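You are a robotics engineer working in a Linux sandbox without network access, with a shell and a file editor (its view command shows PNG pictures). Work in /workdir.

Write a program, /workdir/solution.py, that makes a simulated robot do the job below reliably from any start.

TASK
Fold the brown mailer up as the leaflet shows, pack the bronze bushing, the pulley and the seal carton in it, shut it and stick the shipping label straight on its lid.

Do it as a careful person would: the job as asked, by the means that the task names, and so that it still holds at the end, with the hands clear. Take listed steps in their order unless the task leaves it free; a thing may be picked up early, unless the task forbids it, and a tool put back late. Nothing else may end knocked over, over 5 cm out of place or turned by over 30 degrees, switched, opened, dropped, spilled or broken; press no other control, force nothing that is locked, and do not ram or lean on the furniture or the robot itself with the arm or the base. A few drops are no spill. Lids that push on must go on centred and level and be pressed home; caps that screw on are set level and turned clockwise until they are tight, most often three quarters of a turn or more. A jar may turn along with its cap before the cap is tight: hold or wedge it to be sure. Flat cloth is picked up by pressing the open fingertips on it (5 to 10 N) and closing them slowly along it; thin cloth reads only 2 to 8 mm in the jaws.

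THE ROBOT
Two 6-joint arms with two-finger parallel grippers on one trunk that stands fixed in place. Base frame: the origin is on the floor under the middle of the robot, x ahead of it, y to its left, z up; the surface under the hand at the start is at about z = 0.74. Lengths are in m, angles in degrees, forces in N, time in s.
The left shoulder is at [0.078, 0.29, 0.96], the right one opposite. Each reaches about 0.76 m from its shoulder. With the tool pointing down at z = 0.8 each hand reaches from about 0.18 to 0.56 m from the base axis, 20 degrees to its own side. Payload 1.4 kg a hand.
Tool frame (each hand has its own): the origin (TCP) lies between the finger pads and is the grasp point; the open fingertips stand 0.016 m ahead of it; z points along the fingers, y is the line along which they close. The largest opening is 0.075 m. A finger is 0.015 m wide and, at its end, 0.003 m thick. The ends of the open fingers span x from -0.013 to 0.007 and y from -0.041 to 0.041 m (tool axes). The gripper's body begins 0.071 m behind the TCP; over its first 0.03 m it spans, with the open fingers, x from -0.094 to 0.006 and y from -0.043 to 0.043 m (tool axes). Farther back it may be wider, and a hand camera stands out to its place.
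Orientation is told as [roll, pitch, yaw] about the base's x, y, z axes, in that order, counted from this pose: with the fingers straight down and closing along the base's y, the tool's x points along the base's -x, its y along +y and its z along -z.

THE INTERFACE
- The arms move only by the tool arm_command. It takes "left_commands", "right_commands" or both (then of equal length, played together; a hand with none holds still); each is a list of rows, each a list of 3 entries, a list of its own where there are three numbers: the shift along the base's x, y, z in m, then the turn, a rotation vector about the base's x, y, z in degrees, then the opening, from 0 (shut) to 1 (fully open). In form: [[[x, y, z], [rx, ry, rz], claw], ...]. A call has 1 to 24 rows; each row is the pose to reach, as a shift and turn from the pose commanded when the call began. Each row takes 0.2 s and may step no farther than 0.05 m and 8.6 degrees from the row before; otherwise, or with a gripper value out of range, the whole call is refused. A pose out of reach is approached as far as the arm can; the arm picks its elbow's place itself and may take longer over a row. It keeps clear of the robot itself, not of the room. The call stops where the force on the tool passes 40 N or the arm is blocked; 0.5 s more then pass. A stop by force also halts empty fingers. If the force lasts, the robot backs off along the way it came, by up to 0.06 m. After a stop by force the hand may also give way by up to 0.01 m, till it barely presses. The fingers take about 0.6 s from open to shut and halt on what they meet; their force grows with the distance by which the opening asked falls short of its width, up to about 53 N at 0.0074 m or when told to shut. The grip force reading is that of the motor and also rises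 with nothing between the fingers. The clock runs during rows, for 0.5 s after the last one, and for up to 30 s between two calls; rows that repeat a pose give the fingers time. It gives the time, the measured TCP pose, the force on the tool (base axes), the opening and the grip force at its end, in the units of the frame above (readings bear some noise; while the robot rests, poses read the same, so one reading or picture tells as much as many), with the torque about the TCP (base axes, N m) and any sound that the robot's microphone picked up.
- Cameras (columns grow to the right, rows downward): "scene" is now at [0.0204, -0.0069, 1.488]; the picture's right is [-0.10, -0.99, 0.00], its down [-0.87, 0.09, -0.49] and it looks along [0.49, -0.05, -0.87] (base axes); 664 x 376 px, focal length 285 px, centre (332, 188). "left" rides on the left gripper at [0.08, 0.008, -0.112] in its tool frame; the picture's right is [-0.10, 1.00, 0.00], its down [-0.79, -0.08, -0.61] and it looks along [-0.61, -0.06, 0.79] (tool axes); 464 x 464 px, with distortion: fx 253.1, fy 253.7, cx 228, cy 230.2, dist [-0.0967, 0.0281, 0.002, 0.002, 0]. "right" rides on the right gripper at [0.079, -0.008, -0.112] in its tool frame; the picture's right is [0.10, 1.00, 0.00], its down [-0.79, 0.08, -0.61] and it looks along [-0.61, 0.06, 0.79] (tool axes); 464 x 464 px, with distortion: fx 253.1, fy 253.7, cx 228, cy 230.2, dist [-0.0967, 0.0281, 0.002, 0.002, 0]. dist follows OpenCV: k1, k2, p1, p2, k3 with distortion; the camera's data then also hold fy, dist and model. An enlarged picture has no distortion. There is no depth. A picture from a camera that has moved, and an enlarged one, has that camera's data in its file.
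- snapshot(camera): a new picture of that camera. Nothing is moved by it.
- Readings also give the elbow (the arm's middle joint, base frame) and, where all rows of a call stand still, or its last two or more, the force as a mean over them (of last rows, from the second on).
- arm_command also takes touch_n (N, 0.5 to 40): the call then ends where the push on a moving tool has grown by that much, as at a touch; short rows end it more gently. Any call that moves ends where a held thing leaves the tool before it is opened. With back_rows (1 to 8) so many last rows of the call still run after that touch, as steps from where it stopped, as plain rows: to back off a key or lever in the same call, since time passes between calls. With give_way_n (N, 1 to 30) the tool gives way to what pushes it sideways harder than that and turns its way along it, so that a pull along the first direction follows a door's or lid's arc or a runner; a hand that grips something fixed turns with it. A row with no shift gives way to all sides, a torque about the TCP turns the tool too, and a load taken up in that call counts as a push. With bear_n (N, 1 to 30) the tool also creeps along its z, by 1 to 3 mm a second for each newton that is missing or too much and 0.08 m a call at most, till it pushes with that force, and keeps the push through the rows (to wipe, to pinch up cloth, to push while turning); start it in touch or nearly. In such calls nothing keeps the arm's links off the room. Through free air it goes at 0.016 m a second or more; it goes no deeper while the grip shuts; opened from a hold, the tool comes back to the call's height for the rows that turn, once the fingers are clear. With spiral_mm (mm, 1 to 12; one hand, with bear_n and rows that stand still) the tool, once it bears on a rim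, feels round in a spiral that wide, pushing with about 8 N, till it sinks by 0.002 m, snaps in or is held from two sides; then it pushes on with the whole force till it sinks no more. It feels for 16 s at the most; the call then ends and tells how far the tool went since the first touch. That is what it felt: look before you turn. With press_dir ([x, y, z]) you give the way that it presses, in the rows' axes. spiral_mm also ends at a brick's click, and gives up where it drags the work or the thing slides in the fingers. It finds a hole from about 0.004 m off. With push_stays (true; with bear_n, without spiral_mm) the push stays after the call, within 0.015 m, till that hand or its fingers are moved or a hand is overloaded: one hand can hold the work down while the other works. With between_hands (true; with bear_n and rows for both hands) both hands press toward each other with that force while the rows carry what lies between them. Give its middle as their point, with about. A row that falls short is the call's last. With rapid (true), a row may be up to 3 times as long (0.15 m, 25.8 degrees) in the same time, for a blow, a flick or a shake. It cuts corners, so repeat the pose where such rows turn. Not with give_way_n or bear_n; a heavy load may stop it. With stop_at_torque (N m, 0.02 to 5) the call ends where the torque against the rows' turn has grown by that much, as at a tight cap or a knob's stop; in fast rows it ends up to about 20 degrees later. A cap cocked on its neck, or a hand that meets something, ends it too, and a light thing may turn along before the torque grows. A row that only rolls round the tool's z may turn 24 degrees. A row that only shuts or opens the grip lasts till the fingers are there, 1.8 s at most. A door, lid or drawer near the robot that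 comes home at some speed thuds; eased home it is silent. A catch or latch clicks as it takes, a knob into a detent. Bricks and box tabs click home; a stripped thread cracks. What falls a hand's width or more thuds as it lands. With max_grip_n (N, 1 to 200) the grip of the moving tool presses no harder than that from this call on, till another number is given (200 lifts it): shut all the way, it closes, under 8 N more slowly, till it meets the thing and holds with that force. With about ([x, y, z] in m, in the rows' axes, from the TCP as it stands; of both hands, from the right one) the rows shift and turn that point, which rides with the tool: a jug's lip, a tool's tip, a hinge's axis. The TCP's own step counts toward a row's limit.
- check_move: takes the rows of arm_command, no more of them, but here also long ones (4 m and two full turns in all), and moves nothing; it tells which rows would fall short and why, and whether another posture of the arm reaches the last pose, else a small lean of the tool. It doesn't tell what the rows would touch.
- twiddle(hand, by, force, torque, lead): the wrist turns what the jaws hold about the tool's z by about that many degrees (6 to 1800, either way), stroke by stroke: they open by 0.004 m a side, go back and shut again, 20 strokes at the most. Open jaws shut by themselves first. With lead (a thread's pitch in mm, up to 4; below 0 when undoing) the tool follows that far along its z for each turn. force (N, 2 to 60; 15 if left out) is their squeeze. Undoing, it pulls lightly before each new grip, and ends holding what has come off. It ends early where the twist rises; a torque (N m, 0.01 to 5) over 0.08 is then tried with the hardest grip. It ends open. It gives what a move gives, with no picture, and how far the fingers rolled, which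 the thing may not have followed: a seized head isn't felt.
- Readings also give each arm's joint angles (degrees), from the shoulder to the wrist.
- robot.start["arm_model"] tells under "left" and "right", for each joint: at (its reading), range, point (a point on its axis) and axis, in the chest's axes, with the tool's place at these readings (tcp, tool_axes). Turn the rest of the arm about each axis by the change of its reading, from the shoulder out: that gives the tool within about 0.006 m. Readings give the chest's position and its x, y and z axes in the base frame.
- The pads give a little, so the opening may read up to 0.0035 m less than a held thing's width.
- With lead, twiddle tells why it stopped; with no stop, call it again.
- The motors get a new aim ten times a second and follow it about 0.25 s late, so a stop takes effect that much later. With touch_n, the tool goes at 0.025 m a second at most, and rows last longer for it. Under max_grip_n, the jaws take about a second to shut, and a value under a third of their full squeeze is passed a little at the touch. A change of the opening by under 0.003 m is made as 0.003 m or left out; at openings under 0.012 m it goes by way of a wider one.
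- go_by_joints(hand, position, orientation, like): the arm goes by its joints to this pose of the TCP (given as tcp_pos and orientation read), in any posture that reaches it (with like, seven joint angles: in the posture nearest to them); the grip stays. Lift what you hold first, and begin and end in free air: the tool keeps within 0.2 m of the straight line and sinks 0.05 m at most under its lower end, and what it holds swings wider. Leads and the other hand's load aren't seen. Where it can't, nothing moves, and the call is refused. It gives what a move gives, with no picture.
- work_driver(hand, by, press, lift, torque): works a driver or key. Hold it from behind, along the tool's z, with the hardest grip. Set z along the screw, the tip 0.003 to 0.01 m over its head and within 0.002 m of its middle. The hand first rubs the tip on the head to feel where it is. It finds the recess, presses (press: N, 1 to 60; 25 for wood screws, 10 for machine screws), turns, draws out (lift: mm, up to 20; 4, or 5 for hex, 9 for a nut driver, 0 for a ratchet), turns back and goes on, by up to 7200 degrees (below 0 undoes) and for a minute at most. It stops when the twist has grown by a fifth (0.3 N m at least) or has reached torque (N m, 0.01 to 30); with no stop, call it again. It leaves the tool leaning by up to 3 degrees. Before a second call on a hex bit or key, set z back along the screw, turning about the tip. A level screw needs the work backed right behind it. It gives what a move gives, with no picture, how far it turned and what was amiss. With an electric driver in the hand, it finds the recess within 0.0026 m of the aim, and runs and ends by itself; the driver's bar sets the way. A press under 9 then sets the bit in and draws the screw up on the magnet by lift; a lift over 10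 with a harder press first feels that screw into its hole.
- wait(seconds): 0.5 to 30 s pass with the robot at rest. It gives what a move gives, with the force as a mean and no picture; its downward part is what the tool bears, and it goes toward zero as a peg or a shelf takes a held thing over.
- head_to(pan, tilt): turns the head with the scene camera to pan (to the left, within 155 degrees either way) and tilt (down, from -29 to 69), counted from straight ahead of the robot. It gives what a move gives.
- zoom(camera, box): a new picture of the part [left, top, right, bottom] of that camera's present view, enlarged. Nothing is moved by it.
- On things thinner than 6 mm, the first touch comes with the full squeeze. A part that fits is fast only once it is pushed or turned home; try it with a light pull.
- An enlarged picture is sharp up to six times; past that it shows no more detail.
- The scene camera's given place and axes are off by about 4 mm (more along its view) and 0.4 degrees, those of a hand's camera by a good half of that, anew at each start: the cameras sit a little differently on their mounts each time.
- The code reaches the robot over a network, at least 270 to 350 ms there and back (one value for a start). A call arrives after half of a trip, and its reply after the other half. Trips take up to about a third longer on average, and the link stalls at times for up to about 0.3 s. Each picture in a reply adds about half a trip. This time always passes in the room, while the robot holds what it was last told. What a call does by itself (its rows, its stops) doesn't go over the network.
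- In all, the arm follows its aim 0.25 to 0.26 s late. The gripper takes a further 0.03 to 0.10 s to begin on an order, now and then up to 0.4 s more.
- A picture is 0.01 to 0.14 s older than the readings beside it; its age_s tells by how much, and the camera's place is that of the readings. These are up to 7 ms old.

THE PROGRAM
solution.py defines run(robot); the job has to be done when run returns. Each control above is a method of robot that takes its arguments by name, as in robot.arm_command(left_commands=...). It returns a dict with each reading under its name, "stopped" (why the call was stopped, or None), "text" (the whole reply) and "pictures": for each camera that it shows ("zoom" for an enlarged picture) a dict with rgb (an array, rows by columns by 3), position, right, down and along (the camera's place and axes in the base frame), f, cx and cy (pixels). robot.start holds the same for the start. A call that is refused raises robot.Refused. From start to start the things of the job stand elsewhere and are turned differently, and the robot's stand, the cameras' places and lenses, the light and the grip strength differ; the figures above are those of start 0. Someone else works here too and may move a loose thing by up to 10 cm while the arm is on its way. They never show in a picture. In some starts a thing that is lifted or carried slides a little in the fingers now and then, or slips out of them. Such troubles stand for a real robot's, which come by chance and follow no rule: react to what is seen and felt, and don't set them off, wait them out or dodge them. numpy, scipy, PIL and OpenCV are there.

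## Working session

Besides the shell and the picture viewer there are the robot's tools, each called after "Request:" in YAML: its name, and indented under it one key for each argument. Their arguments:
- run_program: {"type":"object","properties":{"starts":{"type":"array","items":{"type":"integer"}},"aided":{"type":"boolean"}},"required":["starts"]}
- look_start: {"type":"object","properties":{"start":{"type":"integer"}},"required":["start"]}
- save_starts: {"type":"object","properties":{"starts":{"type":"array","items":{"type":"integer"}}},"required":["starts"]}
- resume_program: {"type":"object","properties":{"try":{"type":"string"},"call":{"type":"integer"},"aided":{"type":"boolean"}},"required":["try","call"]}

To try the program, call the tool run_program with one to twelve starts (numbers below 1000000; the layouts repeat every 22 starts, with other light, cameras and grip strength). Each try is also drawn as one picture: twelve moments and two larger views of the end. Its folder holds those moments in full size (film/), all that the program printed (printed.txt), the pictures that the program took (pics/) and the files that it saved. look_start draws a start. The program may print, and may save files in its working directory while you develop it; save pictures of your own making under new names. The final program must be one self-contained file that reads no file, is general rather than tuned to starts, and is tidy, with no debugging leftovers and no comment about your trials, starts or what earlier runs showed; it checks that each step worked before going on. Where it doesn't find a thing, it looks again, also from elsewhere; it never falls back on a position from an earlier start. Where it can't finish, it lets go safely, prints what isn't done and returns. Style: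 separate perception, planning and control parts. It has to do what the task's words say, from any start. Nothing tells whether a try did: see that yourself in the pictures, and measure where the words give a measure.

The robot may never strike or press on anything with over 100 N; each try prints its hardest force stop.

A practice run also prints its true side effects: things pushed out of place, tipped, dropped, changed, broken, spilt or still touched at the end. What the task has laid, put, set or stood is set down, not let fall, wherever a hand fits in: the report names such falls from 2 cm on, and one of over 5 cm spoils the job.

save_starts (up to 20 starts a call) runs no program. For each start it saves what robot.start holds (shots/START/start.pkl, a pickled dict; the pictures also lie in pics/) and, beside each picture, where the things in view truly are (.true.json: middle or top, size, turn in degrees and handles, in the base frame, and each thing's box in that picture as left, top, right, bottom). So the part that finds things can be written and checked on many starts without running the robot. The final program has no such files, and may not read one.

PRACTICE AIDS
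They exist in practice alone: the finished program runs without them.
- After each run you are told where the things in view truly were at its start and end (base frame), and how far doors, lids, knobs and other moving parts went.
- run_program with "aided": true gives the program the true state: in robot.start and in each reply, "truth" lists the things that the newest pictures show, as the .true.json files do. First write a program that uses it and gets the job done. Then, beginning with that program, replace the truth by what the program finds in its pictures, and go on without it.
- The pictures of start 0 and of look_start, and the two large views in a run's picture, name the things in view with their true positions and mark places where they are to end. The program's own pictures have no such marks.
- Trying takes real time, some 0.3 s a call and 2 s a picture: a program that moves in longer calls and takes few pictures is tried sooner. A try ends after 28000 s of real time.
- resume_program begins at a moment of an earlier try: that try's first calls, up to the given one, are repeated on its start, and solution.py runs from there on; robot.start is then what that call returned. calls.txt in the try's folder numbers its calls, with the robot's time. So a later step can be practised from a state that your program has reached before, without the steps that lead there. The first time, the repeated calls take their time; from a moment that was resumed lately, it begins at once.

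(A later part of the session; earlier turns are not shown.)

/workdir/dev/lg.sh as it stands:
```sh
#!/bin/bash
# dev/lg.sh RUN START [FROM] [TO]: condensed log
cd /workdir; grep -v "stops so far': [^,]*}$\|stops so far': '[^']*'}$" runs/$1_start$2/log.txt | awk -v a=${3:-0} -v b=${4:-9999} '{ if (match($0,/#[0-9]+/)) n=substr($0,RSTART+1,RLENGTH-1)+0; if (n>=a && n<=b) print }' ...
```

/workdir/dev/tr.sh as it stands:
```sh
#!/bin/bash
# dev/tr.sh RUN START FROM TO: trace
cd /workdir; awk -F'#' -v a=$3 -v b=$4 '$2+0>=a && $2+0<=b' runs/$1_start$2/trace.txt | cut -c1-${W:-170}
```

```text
truly, at the end (base frame, m): brown mailer middle [0.399, 0.029, 0.741], turned -88.0 degrees; bronze bushing middle [0.414, 0.083, 0.752], turned -121.0 degrees; shipping label middle [0.405, 0.01, 0.804], turned -89.0 degrees; label feeder middle [0.449, -0.428, 0.777], turned -96.0 degrees; brown mailer left wall top middle [0.396, 0.119, 0.805], turned to 81.2 degrees (shut 90.0, open 0.0); brown mailer left front ear middle [0.366, 0.118, 0.772], turned to 89.5 degrees (shut 90.0, open 0.0); brown mailer left outer wall middle [0.395, 0.122, 0.773], turned to 89.6 degrees (shut 90.0, open 0.0); brown mailer left inner wall middle [0.396, 0.115, 0.775], turned to 98.1 degrees (shut 90.0, open 0.0)
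truly, parts that move: brown mailer right front ear turns from 90 (shut) to 0 (open) degrees: -0 at the start, -78.1 to 172 on the way, 89.5 at the end; brown mailer right outer wall turns from 90 (shut) to 0 (open) degrees: -0 at the start, -0.1 to 90.6 on the way, 89.6 at the end; brown mailer right wall top turns from 90 (shut) to 0 (open) degrees: -0 at the start, -1 to 98 on the way, 81.6 at the end; brown mailer right inner wall turns from 90 (shut) to 0 (open) degrees: -0 at the start, -0.1 to 111.2 on the way, 97.6 at the end; brown mailer front wall turns from 90 (shut) to 0 (open) degrees: 0 at the start, 0 to 161.1 on the way, 89.2 at the end; brown mailer left front ear turns from 90 (shut) to 0 (open) degrees: -0 at the start, -78.1 to 172 on the way, 89.5 at the end; brown mailer right back ear turns from 90 (shut) to 0 (open) degrees: 0 at the start, -71.2 to 172 on the way, 89.5 at the end; brown mailer left inner wall turns from 90 (shut) to 0 (open) degrees: -0 at the start, -0.1 to 109.8 on the way, 98.1 at the end

start 36: the program ran to its end; ended at 2066 s after 912 calls; force stops 1, the hardest at 40 N; side effects: none; picture: runs/114_start36/film.png
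truly, at the start (base frame, m): brown mailer middle [0.425, -0.04, 0.741], turned -87.0 degrees; bronze bushing middle [0.616, 0.253, 0.749], turned 130.0 degrees; brown mailer inside top [0.429, -0.04, 0.743], turned -87.0 degrees; pulley middle [0.391, 0.333, 0.748], turned -80.0 degrees; seal carton middle [0.477, 0.256, 0.748], turned 62.0 degrees; shipping label middle [0.513, -0.358, 0.815], turned -93.0 degrees; brown mailer front wall middle [0.342, -0.044, 0.741], turned to 0.0 degrees (shut 90.0, open 0.0); brown mailer right front ear middle [0.349, -0.157, 0.741], turned to -0.0 degrees (shut 90.0, open 0.0); brown mailer left inner wall middle [0.414, 0.154, 0.741], turned to -0.0 degrees (shut 90.0, open 0.0); brown mailer left wall top middle [0.416, 0.12, 0.741], turned to -0.0 degrees (shut 90.0, open 0.0); brown mailer right outer wall middle [0.432, -0.165, 0.741], turned to -0.0 degrees (shut 90.0, open 0.0); brown mailer left front ear middle [0.337, 0.068, 0.741], turned to -0.0 degrees (shut 90.0, open 0.0); brown mailer right wall top middle [0.433, -0.2, 0.741], turned to -0.0 degrees (shut 90.0, open 0.0); brown mailer left outer wall middle [0.418, 0.085, 0.741], turned to -0.0 degrees (shut 90.0, open 0.0); brown mailer right inner wall middle [0.435, -0.233, 0.741], turned to -0.0 degrees (shut 90.0, open 0.0); brown mailer back wall middle [0.508, -0.035, 0.741], turned to -0.0 degrees (shut 90.0, open 0.0)
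truly, at the end (base frame, m): brown mailer middle [0.401, 0.034, 0.741], turned -90.0 degrees; bronze bushing middle [0.419, 0.086, 0.752], turned 147.0 degrees; shipping label middle [0.406, 0.009, 0.804], turned -92.0 degrees; label feeder middle [0.561, -0.36, 0.777], turned -93.0 degrees; brown mailer left wall top middle [0.402, 0.124, 0.805], turned to 81.8 degrees (shut 90.0, open 0.0); brown mailer left outer wall middle [0.402, 0.128, 0.773], turned to 89.6 degrees (shut 90.0, open 0.0)
truly, parts that move: brown mailer front wall turns from 90 (shut) to 0 (open) degrees: 0 at the start, 0 to 161.6 on the way, 89.2 at the end; brown mailer right front ear turns from 90 (shut) to 0 (open) degrees: -0 at the start, -78.9 to 172 on the way, 89.5 at the end; brown mailer left inner wall turns from 90 (shut) to 0 (open) degrees: -0 at the start, -0.1 to 110.7 on the way, 97.5 at the end; brown mailer left wall top turns from 90 (shut) to 0 (open) degrees: -0 at the start, -0.9 to 98.2 on the way, 81.8 at the end; brown mailer right outer wall turns from 90 (shut) to 0 (open) degrees: -0 at the start, -0.1 to 90.9 on the way, 89.6 at the end; brown mailer left front ear turns from 90 (shut) to 0 (open) degrees: -0 at the start, -78.9 to 172 on the way, 89.5 at the end; brown mailer right wall top turns from 90 (shut) to 0 (open) degrees: -0 at the start, -0 to 95 on the way, 80.9 at the end; brown mailer left outer wall turns from 90 (shut) to 0 (open) degrees: -0 at the start, -0.1 to 90.6 on the way, 89.6 at the end

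start 101: the program ran to its end; ended at 1651 s after 703 calls; force stops 0; side effects: none; picture: runs/114_start101/film.png
truly, at the start (base frame, m): brown mailer middle [0.472, -0.017, 0.741], turned -102.0 degrees; bronze bushing middle [0.622, 0.335, 0.749], turned 112.0 degrees; brown mailer inside top [0.476, -0.018, 0.743], turned -102.0 degrees; pulley middle [0.439, 0.241, 0.748], turned 146.0 degrees; seal carton middle [0.596, 0.231, 0.748], turned -82.0 degrees; shipping label middle [0.499, -0.423, 0.815], turned -94.0 degrees; brown mailer right front ear middle [0.368, -0.109, 0.741], turned to -0.0 degrees (shut 90.0, open 0.0); brown mailer front wall middle [0.391, 0.001, 0.741], turned to 0.0 degrees (shut 90.0, open 0.0); brown mailer right outer wall middle [0.445, -0.139, 0.741], turned to -0.0 degrees (shut 90.0, open 0.0); brown mailer right wall top middle [0.438, -0.173, 0.741], turned to -0.0 degrees (shut 90.0, open 0.0); brown mailer right inner wall middle [0.43, -0.206, 0.741], turned to -0.0 degrees (shut 90.0, open 0.0); brown mailer left front ear middle [0.417, 0.111, 0.741], turned to -0.0 degrees (shut 90.0, open 0.0); brown mailer right back ear middle [0.527, -0.144, 0.741], turned to 0.0 degrees (shut 90.0, open 0.0); brown mailer back wall middle [0.553, -0.035, 0.741], turned to -0.0 degrees (shut 90.0, open 0.0); brown mailer left outer wall middle [0.499, 0.105, 0.741], turned to -0.0 degrees (shut 90.0, open 0.0); brown mailer left wall top middle [0.507, 0.139, 0.741], turned to -0.0 degrees (shut 90.0, open 0.0)
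truly, at the end (base frame, m): brown mailer middle [0.397, 0.138, 0.741], turned -93.0 degrees; bronze bushing middle [0.367, 0.532, 0.749], turned 101.0 degrees; brown mailer inside top [0.401, 0.137, 0.743], turned -93.0 degrees; pulley middle [0.454, 0.533, 0.748], turned 178.0 degrees; seal carton middle [0.53, 0.397, 0.748], turned -18.0 degrees; shipping label middle [0.499, -0.423, 0.815], turned -94.0 degrees; brown mailer left inner wall middle [0.408, 0.331, 0.742], turned to -0.0 degrees (shut 90.0, open 0.0); brown mailer left wall top middle [0.406, 0.297, 0.742], turned to 0.1 degrees (shut 90.0, open 0.0); label feeder middle [0.547, -0.426, 0.777], turned -94.0 degrees; brown mailer left front ear middle [0.374, 0.227, 0.771], turned to 96.3 degrees (shut 90.0, open 0.0); brown mailer left lid wing middle [0.475, 0.238, 0.851], turned to 1.1 degrees (shut 90.0, open 0.0); brown mailer left outer wall middle [0.404, 0.262, 0.742], turned to 0.0 degrees (shut 90.0, open 0.0); brown mailer left back ear middle [0.432, 0.223, 0.772], turned to 97.5 degrees (shut 90.0, open 0.0); brown mailer front wall middle [0.346, 0.141, 0.773], turned to 92.2 degrees (shut 90.0, open 0.0); brown mailer tuck flap middle [0.484, 0.132, 0.925], turned to 28.7 degrees (shut 90.0, open 0.0); brown mailer lid middle [0.469, 0.133, 0.851], turned to -19.5 degrees (shut 90.0, open 0.0)
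truly, parts that move: brown mailer right front ear turns from 90 (shut) to 0 (open) degrees: -0 at the start, -78.9 to 172 on the way, 90.6 at the end; brown mailer front wall turns from 90 (shut) to 0 (open) degrees: 0 at the start, 0 to 161.9 on the way, 92.2 at the end; brown mailer right outer wall turns from 90 (shut) to 0 (open) degrees: -0 at the start, -0.7 to 71.8 on the way, 10.5 at the end; brown mailer right wall top turns from 90 (shut) to 0 (open) degrees: -0 at the start, -3.6 to 25.4 on the way, 11 at the end; brown mailer right inner wall turns from 90 (shut) to 0 (open) degrees: -0 at the start, -0 to 154.6 on the way, 90.2 at the end; brown mailer left front ear turns from 90 (shut) to 0 (open) degrees: -0 at the start, -78.9 to 172 on the way, 96.3 at the end; brown mailer right back ear turns from 90 (shut) to 0 (open) degrees: 0 at the start, -37.5 to 172 on the way, 90.8 at the end; brown mailer back wall turns from 90 (shut) to 0 (open) degrees: -0 at the start, -0.3 to 158.1 on the way, 87.6 at the end

start 102: the program ran to its end; ended at 2234 s after 968 calls; force stops 1, the hardest at 40 N; side effects: none; picture: runs/114_start102/film.png
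truly, at the start (base frame, m): brown mailer middle [0.425, -0.04, 0.741], turned -87.0 degrees; bronze bushing middle [0.616, 0.253, 0.749], turned 130.0 degrees; brown mailer inside top [0.429, -0.04, 0.743], turned -87.0 degrees; pulley middle [0.391, 0.333, 0.748], turned -80.0 degrees; seal carton middle [0.477, 0.256, 0.748], turned 62.0 degrees; shipping label middle [0.513, -0.358, 0.815], turned -93.0 degrees; label feeder middle [0.561, -0.36, 0.777], turned -93.0 degrees; brown mailer right inner wall middle [0.435, -0.233, 0.741], turned to -0.0 degrees (shut 90.0, open 0.0); brown mailer right wall top middle [0.433, -0.2, 0.741], turned to -0.0 degrees (shut 90.0, open 0.0); brown mailer right front ear middle [0.349, -0.157, 0.741], turned to -0.0 degrees (shut 90.0, open 0.0); brown mailer right outer wall middle [0.432, -0.165, 0.741], turned to -0.0 degrees (shut 90.0, open 0.0); brown mailer right back ear middle [0.512, -0.148, 0.741], turned to 0.0 degrees (shut 90.0, open 0.0)
truly, at the end (base frame, m): brown mailer middle [0.404, 0.037, 0.741], turned -91.0 degrees; bronze bushing middle [0.408, 0.086, 0.752], turned 117.0 degrees; shipping label middle [0.407, 0.013, 0.804], turned -91.0 degrees; label feeder middle [0.561, -0.36, 0.777], turned -93.0 degrees; brown mailer left wall top middle [0.405, 0.127, 0.805], turned to 80.8 degrees (shut 90.0, open 0.0); brown mailer left outer wall middle [0.406, 0.131, 0.773], turned to 89.6 degrees (shut 90.0, open 0.0); brown mailer left inner wall middle [0.405, 0.124, 0.775], turned to 98.4 degrees (shut 90.0, open 0.0)
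truly, parts that move: brown mailer right inner wall turns from 90 (shut) to 0 (open) degrees: -0 at the start, -0 to 110.4 on the way, 98.9 at the end; brown mailer right wall top turns from 90 (shut) to 0 (open) degrees: -0 at the start, -0.5 to 95.9 on the way, 80.4 at the end; brown mailer right front ear turns from 90 (shut) to 0 (open) degrees: -0 at the start, -78.9 to 172 on the way, 89.5 at the end; brown mailer right outer wall turns from 90 (shut) to 0 (open) degrees: -0 at the start, -0.1 to 90.9 on the way, 89.6 at the end; brown mailer right back ear turns from 90 (shut) to 0 (open) degrees: 0 at the start, -38.7 to 172 on the way, 89.5 at the end; brown mailer left inner wall turns from 90 (shut) to 0 (open) degrees: -0 at the start, -0.1 to 110.2 on the way, 98.4 at the end; brown mailer left wall top turns from 90 (shut) to 0 (open) degrees: -0 at the start, -1.1 to 98.2 on the way, 80.8 at the end; brown mailer left front ear turns from 90 (shut) to 0 (open) degrees: -0 at the start, -78.9 to 172 on the way, 89.5 at the end

start 106: the program ran to its end; ended at 681 s after 435 calls; force stops 0; side effects: none; picture: runs/114_start106/film.png
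truly, at the start (base frame, m): brown mailer middle [0.447, 0.017, 0.741], turned -79.0 degrees; bronze bushing middle [0.427, 0.408, 0.749], turned 124.0 degrees; brown mailer inside top [0.451, 0.018, 0.743], turned -79.0 degrees; pulley middle [0.53, 0.365, 0.748], turned 5.0 degrees; seal carton middle [0.561, 0.281, 0.748], turned -6.0 degrees; shipping label middle [0.589, -0.223, 0.815], turned -109.0 degrees; brown mailer left inner wall middle [0.409, 0.207, 0.741], turned to -0.0 degrees (shut 90.0, open 0.0); brown mailer left wall top middle [0.415, 0.174, 0.741], turned to -0.0 degrees (shut 90.0, open 0.0); brown mailer left outer wall middle [0.422, 0.14, 0.741], turned to -0.0 degrees (shut 90.0, open 0.0); brown mailer left front ear middle [0.345, 0.111, 0.741], turned to -0.0 degrees (shut 90.0, open 0.0); brown mailer left back ear middle [0.505, 0.143, 0.741], turned to 0.0 degrees (shut 90.0, open 0.0); brown mailer left lid wing middle [0.587, 0.152, 0.741], turned to 0.0 degrees (shut 90.0, open 0.0); brown mailer right inner wall middle [0.485, -0.173, 0.741], turned to -0.0 degrees (shut 90.0, open 0.0); brown mailer front wall middle [0.366, 0.001, 0.741], turned to 0.0 degrees (shut 90.0, open 0.0); brown mailer right front ear middle [0.389, -0.109, 0.741], turned to -0.0 degrees (shut 90.0, open 0.0); brown mailer right wall top middle [0.478, -0.14, 0.741], turned to -0.0 degrees (shut 90.0, open 0.0)
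truly, at the end (base frame, m): brown mailer middle [0.447, 0.017, 0.741], turned -79.0 degrees; bronze bushing middle [0.365, 0.529, 0.749], turned 138.0 degrees; brown mailer inside top [0.451, 0.018, 0.743], turned -79.0 degrees; pulley middle [0.53, 0.365, 0.748], turned 5.0 degrees; seal carton middle [0.423, 0.593, 0.748], turned 17.0 degrees; shipping label middle [0.589, -0.223, 0.815], turned -109.0 degrees; brown mailer left inner wall middle [0.409, 0.207, 0.741], turned to -0.0 degrees (shut 90.0, open 0.0); brown mailer left wall top middle [0.415, 0.174, 0.741], turned to -0.0 degrees (shut 90.0, open 0.0)
truly, parts that move: brown mailer left inner wall turns from 90 (shut) to 0 (open) degrees: -0 at the start, -0 to -0 on the way, -0 at the end; brown mailer left wall top turns from 90 (shut) to 0 (open) degrees: -0 at the start, -0 to -0 on the way, -0 at the end; brown mailer left outer wall turns from 90 (shut) to 0 (open) degrees: -0 at the start, -0 to -0 on the way, -0 at the end; brown mailer left front ear turns from 90 (shut) to 0 (open) degrees: -0 at the start, -0 to -0 on the way, -0 at the end; brown mailer left back ear turns from 90 (shut) to 0 (open) degrees: 0 at the start, 0 to 0 on the way, 0 at the end; brown mailer left lid wing turns from 90 (shut) to 0 (open) degrees: 0 at the start, 0 to 0 on the way, 0 at the end; brown mailer right inner wall turns from 90 (shut) to 0 (open) degrees: -0 at the start, -0 to -0 on the way, -0 at the end; brown mailer front wall turns from 90 (shut) to 0 (open) degrees: 0 at the start, 0 to 0 on the way, 0 at the end

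start 111: the program ran to its end; ended at 1299 s after 630 calls; force stops 0; side effects: none; picture: runs/114_start111/film.png
truly, at the start (base frame, m): brown mailer middle [0.532, 0.1, 0.741], turned 131.0 degrees; bronze bushing middle [0.402, 0.443, 0.749], turned -126.0 degrees; brown mailer inside top [0.529, 0.097, 0.743], turned 131.0 degrees; pulley middle [0.413, 0.338, 0.748], turned 26.0 degrees; seal carton middle [0.616, 0.275, 0.748], turned -121.0 degrees; shipping label middle [0.575, -0.277, 0.815], turned -113.0 degrees; brown mailer tuck flap middle [0.351, -0.06, 0.741], turned to -0.0 degrees (shut 90.0, open 0.0); brown mailer right lid wing middle [0.339, 0.07, 0.741], turned to 0.0 degrees (shut 90.0, open 0.0); brown mailer right inner wall middle [0.404, 0.245, 0.741], turned to -0.0 degrees (shut 90.0, open 0.0); brown mailer right wall top middle [0.426, 0.22, 0.741], turned to -0.0 degrees (shut 90.0, open 0.0); brown mailer lid middle [0.409, -0.009, 0.741], turned to -0.0 degrees (shut 90.0, open 0.0); brown mailer right outer wall middle [0.449, 0.194, 0.741], turned to -0.0 degrees (shut 90.0, open 0.0); brown mailer right back ear middle [0.396, 0.13, 0.741], turned to 0.0 degrees (shut 90.0, open 0.0); brown mailer back wall middle [0.47, 0.045, 0.741], turned to -0.0 degrees (shut 90.0, open 0.0); brown mailer right front ear middle [0.519, 0.238, 0.741], turned to -0.0 degrees (shut 90.0, open 0.0); brown mailer left lid wing middle [0.479, -0.087, 0.741], turned to 0.0 degrees (shut 90.0, open 0.0)
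truly, at the end (base frame, m): brown mailer middle [0.52, 0.078, 0.742], turned 90.0 degrees; bronze bushing middle [0.371, 0.534, 0.749], turned -106.0 degrees; brown mailer inside top [0.516, 0.078, 0.743], turned 90.0 degrees; pulley middle [0.43, 0.59, 0.748], turned 54.0 degrees; seal carton middle [0.478, 0.52, 0.748], turned -143.0 degrees; shipping label middle [0.575, -0.277, 0.815], turned -113.0 degrees; brown mailer right lid wing middle [0.356, 0.183, 0.741], turned to -0.0 degrees (shut 90.0, open 0.0); brown mailer right inner wall middle [0.52, 0.272, 0.742], turned to 0.0 degrees (shut 90.0, open 0.0); brown mailer right back ear middle [0.439, 0.191, 0.742], turned to 0.0 degrees (shut 90.0, open 0.0); brown mailer right wall top middle [0.52, 0.238, 0.742], turned to 0.0 degrees (shut 90.0, open 0.0)
truly, parts that move: brown mailer tuck flap turns from 90 (shut) to 0 (open) degrees: -0 at the start, -0 to -0 on the way, 0 at the end; brown mailer right lid wing turns from 90 (shut) to 0 (open) degrees: 0 at the start, 0 to 0 on the way, -0 at the end; brown mailer right inner wall turns from 90 (shut) to 0 (open) degrees: -0 at the start, -0 to -0 on the way, 0 at the end; brown mailer right wall top turns from 90 (shut) to 0 (open) degrees: -0 at the start, -0 to -0 on the way, 0 at the end; brown mailer lid turns from 90 (shut) to 0 (open) degrees: -0 at the start, -0 to -0 on the way, 0 at the end; brown mailer right outer wall turns from 90 (shut) to 0 (open) degrees: -0 at the start, -0 to -0 on the way, 0 at the end; brown mailer right back ear turns from 90 (shut) to 0 (open) degrees: 0 at the start, 0 to 0 on the way, 0 at the end; brown mailer back wall turns from 90 (shut) to 0 (open) degrees: -0 at the start, -0 to -0 on the way, -0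 at the end
```

```bash
cd /workdir; for s in 4 21 31 24 32 35 22 36 101 102 106 111; do echo "-- $s: $(grep -c Trouble runs/114_start$s/log.txt)"; grep "Trouble\|FAILED\|CRASH\|FINISHED" runs/114_start$s/log.txt | sed 's/^ *//; s/!! Trouble with //' | cut -c1-130 | uniq -c | head -7; done
```

```text
-- 4: 0
      1 FINISHED
-- 21: 5
      1 the front wall: left hand out of reach, approached as far as the arm can: row 8 (row 8: the arm would meet the robot's body; short
      1 the front wall: the mailer has been moved
      1 the left front ear: the left hand is held up
      1 the right side wall: righting the back wall did not come right
      1 the right side wall: the mailer does not look as it should
      1 FAILED the mailer does not look as it should
-- 31: 8
      1 the left front ear: the left hand is held up
      2 the right side wall: righting the back wall did not come right
      1 the left side wall: left hand out of reach, approached as far as the arm can: row 6 (row 6: the arm would meet the robot's body; s
      1 the left side wall: stopped in row 6 (left hand): the force on the tool passed its limit at 44 N (the readings are from after the 
      1 the left side wall: left hand out of reach, approached as far as the arm can: row 4 (row 4: the arm would meet the robot's body; s
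      1 the left side wall: left hand out of reach, approached as far as the arm can: row 5 (row 5: the arm would meet the robot's body; s
      1 the left side wall: stopped in row 6 (left hand): the force on the tool passed its limit at 44 N (the readings are from after the 
-- 24: 0
      1 FINISHED
-- 32: 2
      1 the left front ear: the left hand is held up
      1 packing the bronze bushing: stopped in row 4 (left hand): the held thing left the tool; the commanded pose is now the measured one
      1 FINISHED
-- 35: 5
      1 setting the bronze bushing aside: the bronze bushing was not found
      1 the front wall: stopped in row 12 (left hand): the force on the tool passed its limit at 44 N (the readings are from after the sto
      1 the right back ear: the right hand has no room for its work
      1 the right front ear: the right hand is held up
      1 the right front ear: the mailer does not look as it should
      1 FAILED the mailer does not look as it should
-- 22: 0
      1 FINISHED
-- 36: 3
      1 the front wall: stopped in row 3 (left hand): the force on the tool passed its limit at 40 N (the readings are from after the stop
      1 the left front ear: the left hand is held up
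      1 packing the seal carton: the seal carton is not square in the grip
      1 FINISHED
-- 101: 0
      1 FAILED the right side wall did not come right
-- 102: 6
      1 dragging the blank: stopped in row 9 (left hand): the force on the tool passed its limit at 40 N (the readings are from after the 
      1 the left front ear: the left hand is held up
      4 packing the bronze bushing: the bronze bushing is not square in the grip
      1 FINISHED
-- 106: 46
      1 setting the bronze bushing aside: the bronze bushing is not square in the grip
      8 dragging the blank: the left hand cannot reach [0.6 0.2 0.8]
      1 the tuck flap: dragging the blank did not come right
      8 dragging the blank: the left hand cannot reach [0.6 0.2 0.8]
      1 the tuck flap: dragging the blank did not come right
      8 dragging the blank: the left hand cannot reach [0.6 0.2 0.8]
      1 the tuck flap: dragging the blank did not come right
-- 111: 48
      1 setting the pulley aside: stopped in row 4 (left hand): the held thing left the tool; the commanded pose is now the measured one
      1 setting the pulley aside: the pulley is not square in the grip
      1 setting the pulley aside: stopped in row 5 (left hand): the held thing left the tool; the commanded pose is now the measured one
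      8 dragging the blank: the right hand cannot reach [ 0.5 -0.   0.8]
      1 the tuck flap: dragging the blank did not come right
      8 dragging the blank: the right hand cannot reach [ 0.5 -0.   0.8]
      1 the tuck flap: dragging the blank did not come right
```

```bash
cd /workdir && W=170 dev/lg.sh 114 106 40 135; echo; W=170 dev/lg.sh 114 111 45 200 | head -60
```

```text
#51 look p22 1s (447,17,-79) d(0,-1,0)  
#51 == making room for the work (138 s)
#51 > setting the bronze bushing aside
  carry take lean 0 put tilt 0 z [0.0, 0.0, -1.0] x [-1.0, -0.1, 0.0]
!! Trouble with setting the bronze bushing aside: the bronze bushing is not square in the grip
#71 look p25 1s (447,17,-79) d(0,-1,0)  
#71 > setting the bronze bushing aside
  carry take lean 0 put tilt 0 z [0.0, 0.0, -1.0] x [-1.0, -0.1, 0.0]
  #74 hand bronze bushing p27 (426,411,-58) q0.68 true (426,408,749,121) tilt 0
#95 look p29 1s (447,17,-79) d(0,-1,0)  
#95 > setting the seal carton aside
  carry take lean 12 put tilt 2 z [0.0, 0.22, -0.97] x [0.1, -1.0, -0.2]
#120 look p33 1s (447,17,-79) d(0,-1,0)  
#120 == folding the front and back walls (288 s)
#120 > the tuck flap
  #120 > dragging the blank
  !! Trouble with dragging the blank: the left hand cannot reach [0.6 0.2 0.8]
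  #127 look p34 2s (447,17,-79) d(0,-1,0)  
  #127 > dragging the blank
  !! Trouble with dragging the blank: the left hand cannot reach [0.6 0.2 0.8]
  #134 look p35 2s (447,17,-79) d(0,-1,0)  
  #134 > dragging the blank
  !! Trouble with dragging the blank: the left hand cannot reach [0.6 0.2 0.8]

#46 look p22 2s (532,100,131) d(0,0,1)  
#46 == making room for the work (120 s)
#46 > setting the bronze bushing aside
  carry take lean 0 put tilt 0 z [0.0, 0.0, -1.0] x [0.9, -0.4, 0.0]
  #49 hand bronze bushing p24 (399,444,21) q0.59 true (402,443,749,-126) tilt 0
#68 look p26 1s (532,100,131) d(0,0,1)  
#68 > setting the pulley aside
  carry take lean 0 put tilt 0 z [0.0, 0.0, -1.0] x [0.9, -0.4, 0.0]
  #84 EXTRA {'stopped': 'stopped in row 4 (left hand): the held thing left the tool; the commanded pose is now the measured one'}
!! Trouble with setting the pulley aside: stopped in row 4 (left hand): the held thing left the tool; the commanded pose is now the measured one
#93 look p29 2s (532,100,131) d(0,0,1)  
#93 > setting the pulley aside
  carry take lean 0 put tilt 0 z [0.0, 0.0, -1.0] x [0.9, -0.4, 0.0]
!! Trouble with setting the pulley aside: the pulley is not square in the grip
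#114 look p32 1s (532,100,131) d(0,0,1)  
#114 > setting the pulley aside
  carry take lean 0 put tilt 0 z [0.0, 0.0, -1.0] x [0.9, -0.4, 0.0]
  #128 EXTRA {'stopped': 'stopped in row 5 (left hand): the held thing left the tool; the commanded pose is now the measured one'}
!! Trouble with setting the pulley aside: stopped in row 5 (left hand): the held thing left the tool; the commanded pose is now the measured one
#137 look p35 2s (532,100,131) d(0,0,1)  
#137 > setting the pulley aside
  carry take lean 0 put tilt 0 z [0.0, 0.0, -1.0] x [0.9, -0.4, 0.0]
#159 look p39 2s (532,100,131) d(0,0,1)  
#159 > setting the seal carton aside
  carry take lean 20 put tilt 11 z [-0.3, -0.15, -0.94] x [1.0, -0.1, -0.3]
#180 look p43 1s (532,100,131) d(0,0,1)  
#180 == folding the front and back walls (408 s)
#180 > the tuck flap
  #180 > dragging the blank
  !! Trouble with dragging the blank: the right hand cannot reach [ 0.5 -0.   0.8]
```

```bash
cd /workdir && dev/tr.sh 114 106 52 64; dev/tr.sh 114 106 72 86;  dev/tr.sh 114 106 120 128; echo; dev/tr.sh 114 111 69 86; dev/tr.sh 114 111 94 108; dev/tr.sh 114 111 115 129; dev/tr.sh 114 111 180 200; grep -n "hand pulley\|spot pulley" runs/114_start111/log.txt; grep -m3 "hand bronze" runs/114_start106/log.txt
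```

```text
#53 l [-388 57 82] lag[-2 -0 0] F[1 -0 1] w75  
#55 l [-390 51 28] lag[-2 5 1] F[0 -0 1] w75  
#56 l [-393 53 11] lag[-0 3 3] F[-1 -0 1] w75  
#57 l [-393 54 11] lag[-0 2 3] F[0 -0 1] w75  
#58 l [-393 55 10] lag[-0 1 4] F[-1 -2 1] w75  
#59 l [-392 54 -0] lag[-0 2 -1] F[1 -0 6] w75  
#60 l [-393 54 -0] lag[-0 2 1] F[1 1 0] w75  
#61 l [-393 60 4] lag[-0 -3 -2] F[1 -1 0] w75  
#62 l [-393 59 4] lag[-0 -2 -2] F[1 -1 -0] w27  
#63 l [-393 59 4] lag[-0 -2 -2] F[-0 -0 0] w42  
#64 l [-393 62 77] lag[-0 -3 1] F[1 -0 -2] w42  
#73 l [-389 55 80] lag[-1 1 2] F[0 -0 2] w75  
#75 l [-390 53 27] lag[-2 3 2] F[1 -1 2] w75  
#76 l [-391 55 13] lag[-2 0 1] F[1 1 2] w75  
#77 l [-392 55 13] lag[-1 1 1] F[1 -1 2] w75  
#78 l [-393 55 12] lag[1 0 1] F[0 0 1] w75  
#79 l [-393 52 -1] lag[0 4 -0] F[1 -1 7] w75  
#80 l [-393 52 -1] lag[0 4 1] F[1 -1 2] w75  
#81 l [-393 59 2] lag[0 -0 -0] F[-0 -3 1] w75  
#82 l [-394 58 1] lag[1 0 -0] F[1 -1 3] w38  
#83 l [-394 58 1] lag[1 0 -0] F[-0 -0 2] w38  
#84 l [-393 52 33] lag[0 3 4] F[-0 1 -2] w38  
#85 l [-526 14 35] lag[-1 5 2] F[-1 -1 -2] w38  
#86 l [-528 15 21] lag[0 5 2] F[0 -1 0] w38  
#121 l [-508 -89 220] lag[-2 -1 0] F[-1 3 1] w0  
#124 r [470 -284 218] lag[1 0 2] F[3 2 -1] w0  
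#128 l [-509 -90 220] lag[-2 -0 0] F[0 -0 0] w0  

#71 l [260 -68 81] lag[-1 -2 1] F[0 0 2] w75  
#73 l [258 -69 28] lag[1 0 1] F[0 -0 1] w75  
#74 l [254 -70 14] lag[4 1 0] F[-0 -1 1] w75  
#75 l [259 -66 14] lag[-1 -2 0] F[1 0 1] w75  
#76 l [259 -67 13] lag[-1 -1 1] F[-1 -1 0] w75  
#77 l [259 -68 13] lag[-1 -1 1] F[2 -0 2] w75  
#78 l [259 -67 1] lag[-1 -1 -2] F[0 1 6] w75  
#79 l [259 -68 3] lag[-1 -1 -0] F[0 -0 0] w75  
#80 l [258 -69 3] lag[-1 -0 -1] F[2 1 0] w75  
#81 l [258 -70 4] lag[-1 1 -1] F[0 -1 0] w44  
#82 l [258 -70 4] lag[-1 1 -1] F[0 0 -0] w43  
#83 l [262 -65 34] lag[-4 -3 3] F[0 -1 -2] w43  
#84 l [339 -178 40] lag[0 0 0] F[-0 -0 0] w0  
#85 l [340 -178 40] lag[-1 0 -0] F[-0 1 0] w15  
#86 l [339 -178 112] lag[-0 -1 2] F[-0 -0 -1] w15  
#96 l [282 -129 82] lag[2 -1 -0] F[-0 -1 1] w75  
#98 l [283 -128 28] lag[1 -2 1] F[0 0 0] w75  
#99 l [282 -132 19] lag[2 2 -5] F[-1 0 7] w75  
#100 l [283 -131 18] lag[1 1 -4] F[-2 -0 5] w75  
#101 l [282 -132 17] lag[1 2 -18] F[-3 1 17] w75  
#102 l [282 -132 20] lag[1 2 -2] F[-2 -2 -1] w75  
#103 l [283 -132 20] lag[2 3 -4] F[-3 -3 0] w75  
#104 l [285 -129 19] lag[0 0 -3] F[-0 -3 -0] w0  
#105 l [285 -129 19] lag[-0 0 -3] F[-1 -1 0] w15  
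#106 l [284 -129 93] lag[1 1 1] F[-1 -1 -2] w15  
#108 l [480 -62 217] lag[-0 -0 3] F[-0 -1 -1] w0  
#116 l [324 -91 81] lag[2 -1 1] F[-1 2 2] w75  
#118 l [328 -88 26] lag[-1 -4 3] F[0 0 1] w75  
#119 l [326 -92 14] lag[2 1 -0] F[-1 0 0] w75  
#120 l [329 -89 13] lag[-1 -2 1] F[0 0 1] w75  
#121 l [328 -90 13] lag[-0 -2 1] F[0 1 2] w75  
#122 l [327 -93 13] lag[1 2 1] F[-1 0 1] w75  
#123 l [329 -90 2] lag[-1 -1 -3] F[0 3 8] w75  
#124 l [329 -90 3] lag[-1 -2 0] F[-1 -1 -1] w75  
#125 l [328 -90 3] lag[-1 -2 -0] F[1 1 -0] w75  
#126 l [327 -92 5] lag[1 -0 -2] F[-0 1 0] w44  
#127 l [327 -92 5] lag[1 -0 -2] F[1 2 0] w43  
#128 l [329 -90 35] lag[0 0 0] F[-1 1 -2] w0  
#129 l [329 -89 34] lag[0 -0 1] F[0 0 0] w15  
#181 l [108 165 60] lag[1 -2 3] F[1 1 1] w0  
#183 r [-109 162 62] lag[-1 1 1] F[2 4 0] w0  
#185 l [111 165 9] lag[-1 -2 2] F[-1 1 1] w0 | r [-109 166 7] lag[-1 -3 3] F[2 3 1] w0  
#186 l [110 165 4] lag[-1 -2 -1] F[-1 -0 10] w0 | r [-108 166 5] lag[-2 -3 -2] F[-1 0 13] w0  
#187 l [114 159 4] lag[-5 4 -1] F[-4 0 6] w0 | r [-103 160 5] lag[-6 3 -2] F[-0 -6 8] w0 (524,85,95) 
#189 l [121 154 4] lag[-5 5 -1] F[-4 1 5] w0 | r [-97 174 5] lag[-6 3 -2] F[1 -6 8] w0 (520,78,90) 
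#191 l [122 158 12] lag[-2 -4 2] F[-0 0 -2] w0 | r [-100 178 12] lag[3 -3 3] F[1 -1 -2] w0  
#192 l [120 154 85] lag[-0 -0 -0] F[0 -1 -1] w0  
#193 r [-97 173 85] lag[0 2 -0] F[-0 -1 -2] w0  
#194 l [242 221 210] lag[1 -2 -0] F[-0 -1 -2] w0  
#195 r [-398 222 211] lag[1 1 -1] F[0 -3 0] w0  
#196 l [113 166 60] lag[-4 -3 3] F[-0 -0 2] w0  
#197 l [114 165 132] lag[-1 1 3] F[0 1 -2] w0  
#199 l [422 262 218] lag[0 -4 2] F[-0 1 -2] w0  
5:#43 spot pulley p19 (412,338,-90) q0.94 true (413,338,748,26) tilt 0
17:  #69 spot pulley p27 (411,338,52) q0.94 true (413,338,748,26) tilt 0
20:  #72 hand pulley p28 (411,336,-67) q0.93 true (413,338,748,26) tilt 0
25:  #94 spot pulley p30 (441,396,-51) q0.94 true (443,395,748,38) tilt 0
28:  #97 hand pulley p31 (441,397,-86) q0.94 true (443,395,748,38) tilt 0
32:  #115 spot pulley p33 (384,403,-58) q0.94 true (385,403,748,38) tilt 0
35:  #117 hand pulley p34 (382,404,-68) q0.93 true (385,403,748,38) tilt 0
40:  #138 spot pulley p36 (379,403,20) q0.94 true (380,402,748,36) tilt 0
43:  #140 hand pulley p37 (377,403,-92) q0.93 true (380,402,748,36) tilt 0
44:  #158 spot pulley p38 (427,590,-72) q0.93 true (430,590,748,54) tilt 0
  #54 hand bronze bushing p24 (426,411,-40) q0.70 true (427,408,749,124) tilt 0
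  #74 hand bronze bushing p27 (426,411,-58) q0.68 true (426,408,749,121) tilt 0
```

```bash
cd /workdir && wc -l src/*.py
```

```text
   251 src/10_base.py
   171 src/20_arm.py
   193 src/30_belief.py
   199 src/35_edges.py
   171 src/37_shape.py
   120 src/40_things.py
   289 src/50_rig.py
   148 src/55_eyes.py
   215 src/60_plans.py
   235 src/62_strokes.py
   556 src/64_folds.py
   131 src/66_hands.py
   642 src/70_steps.py
  3321 total
```

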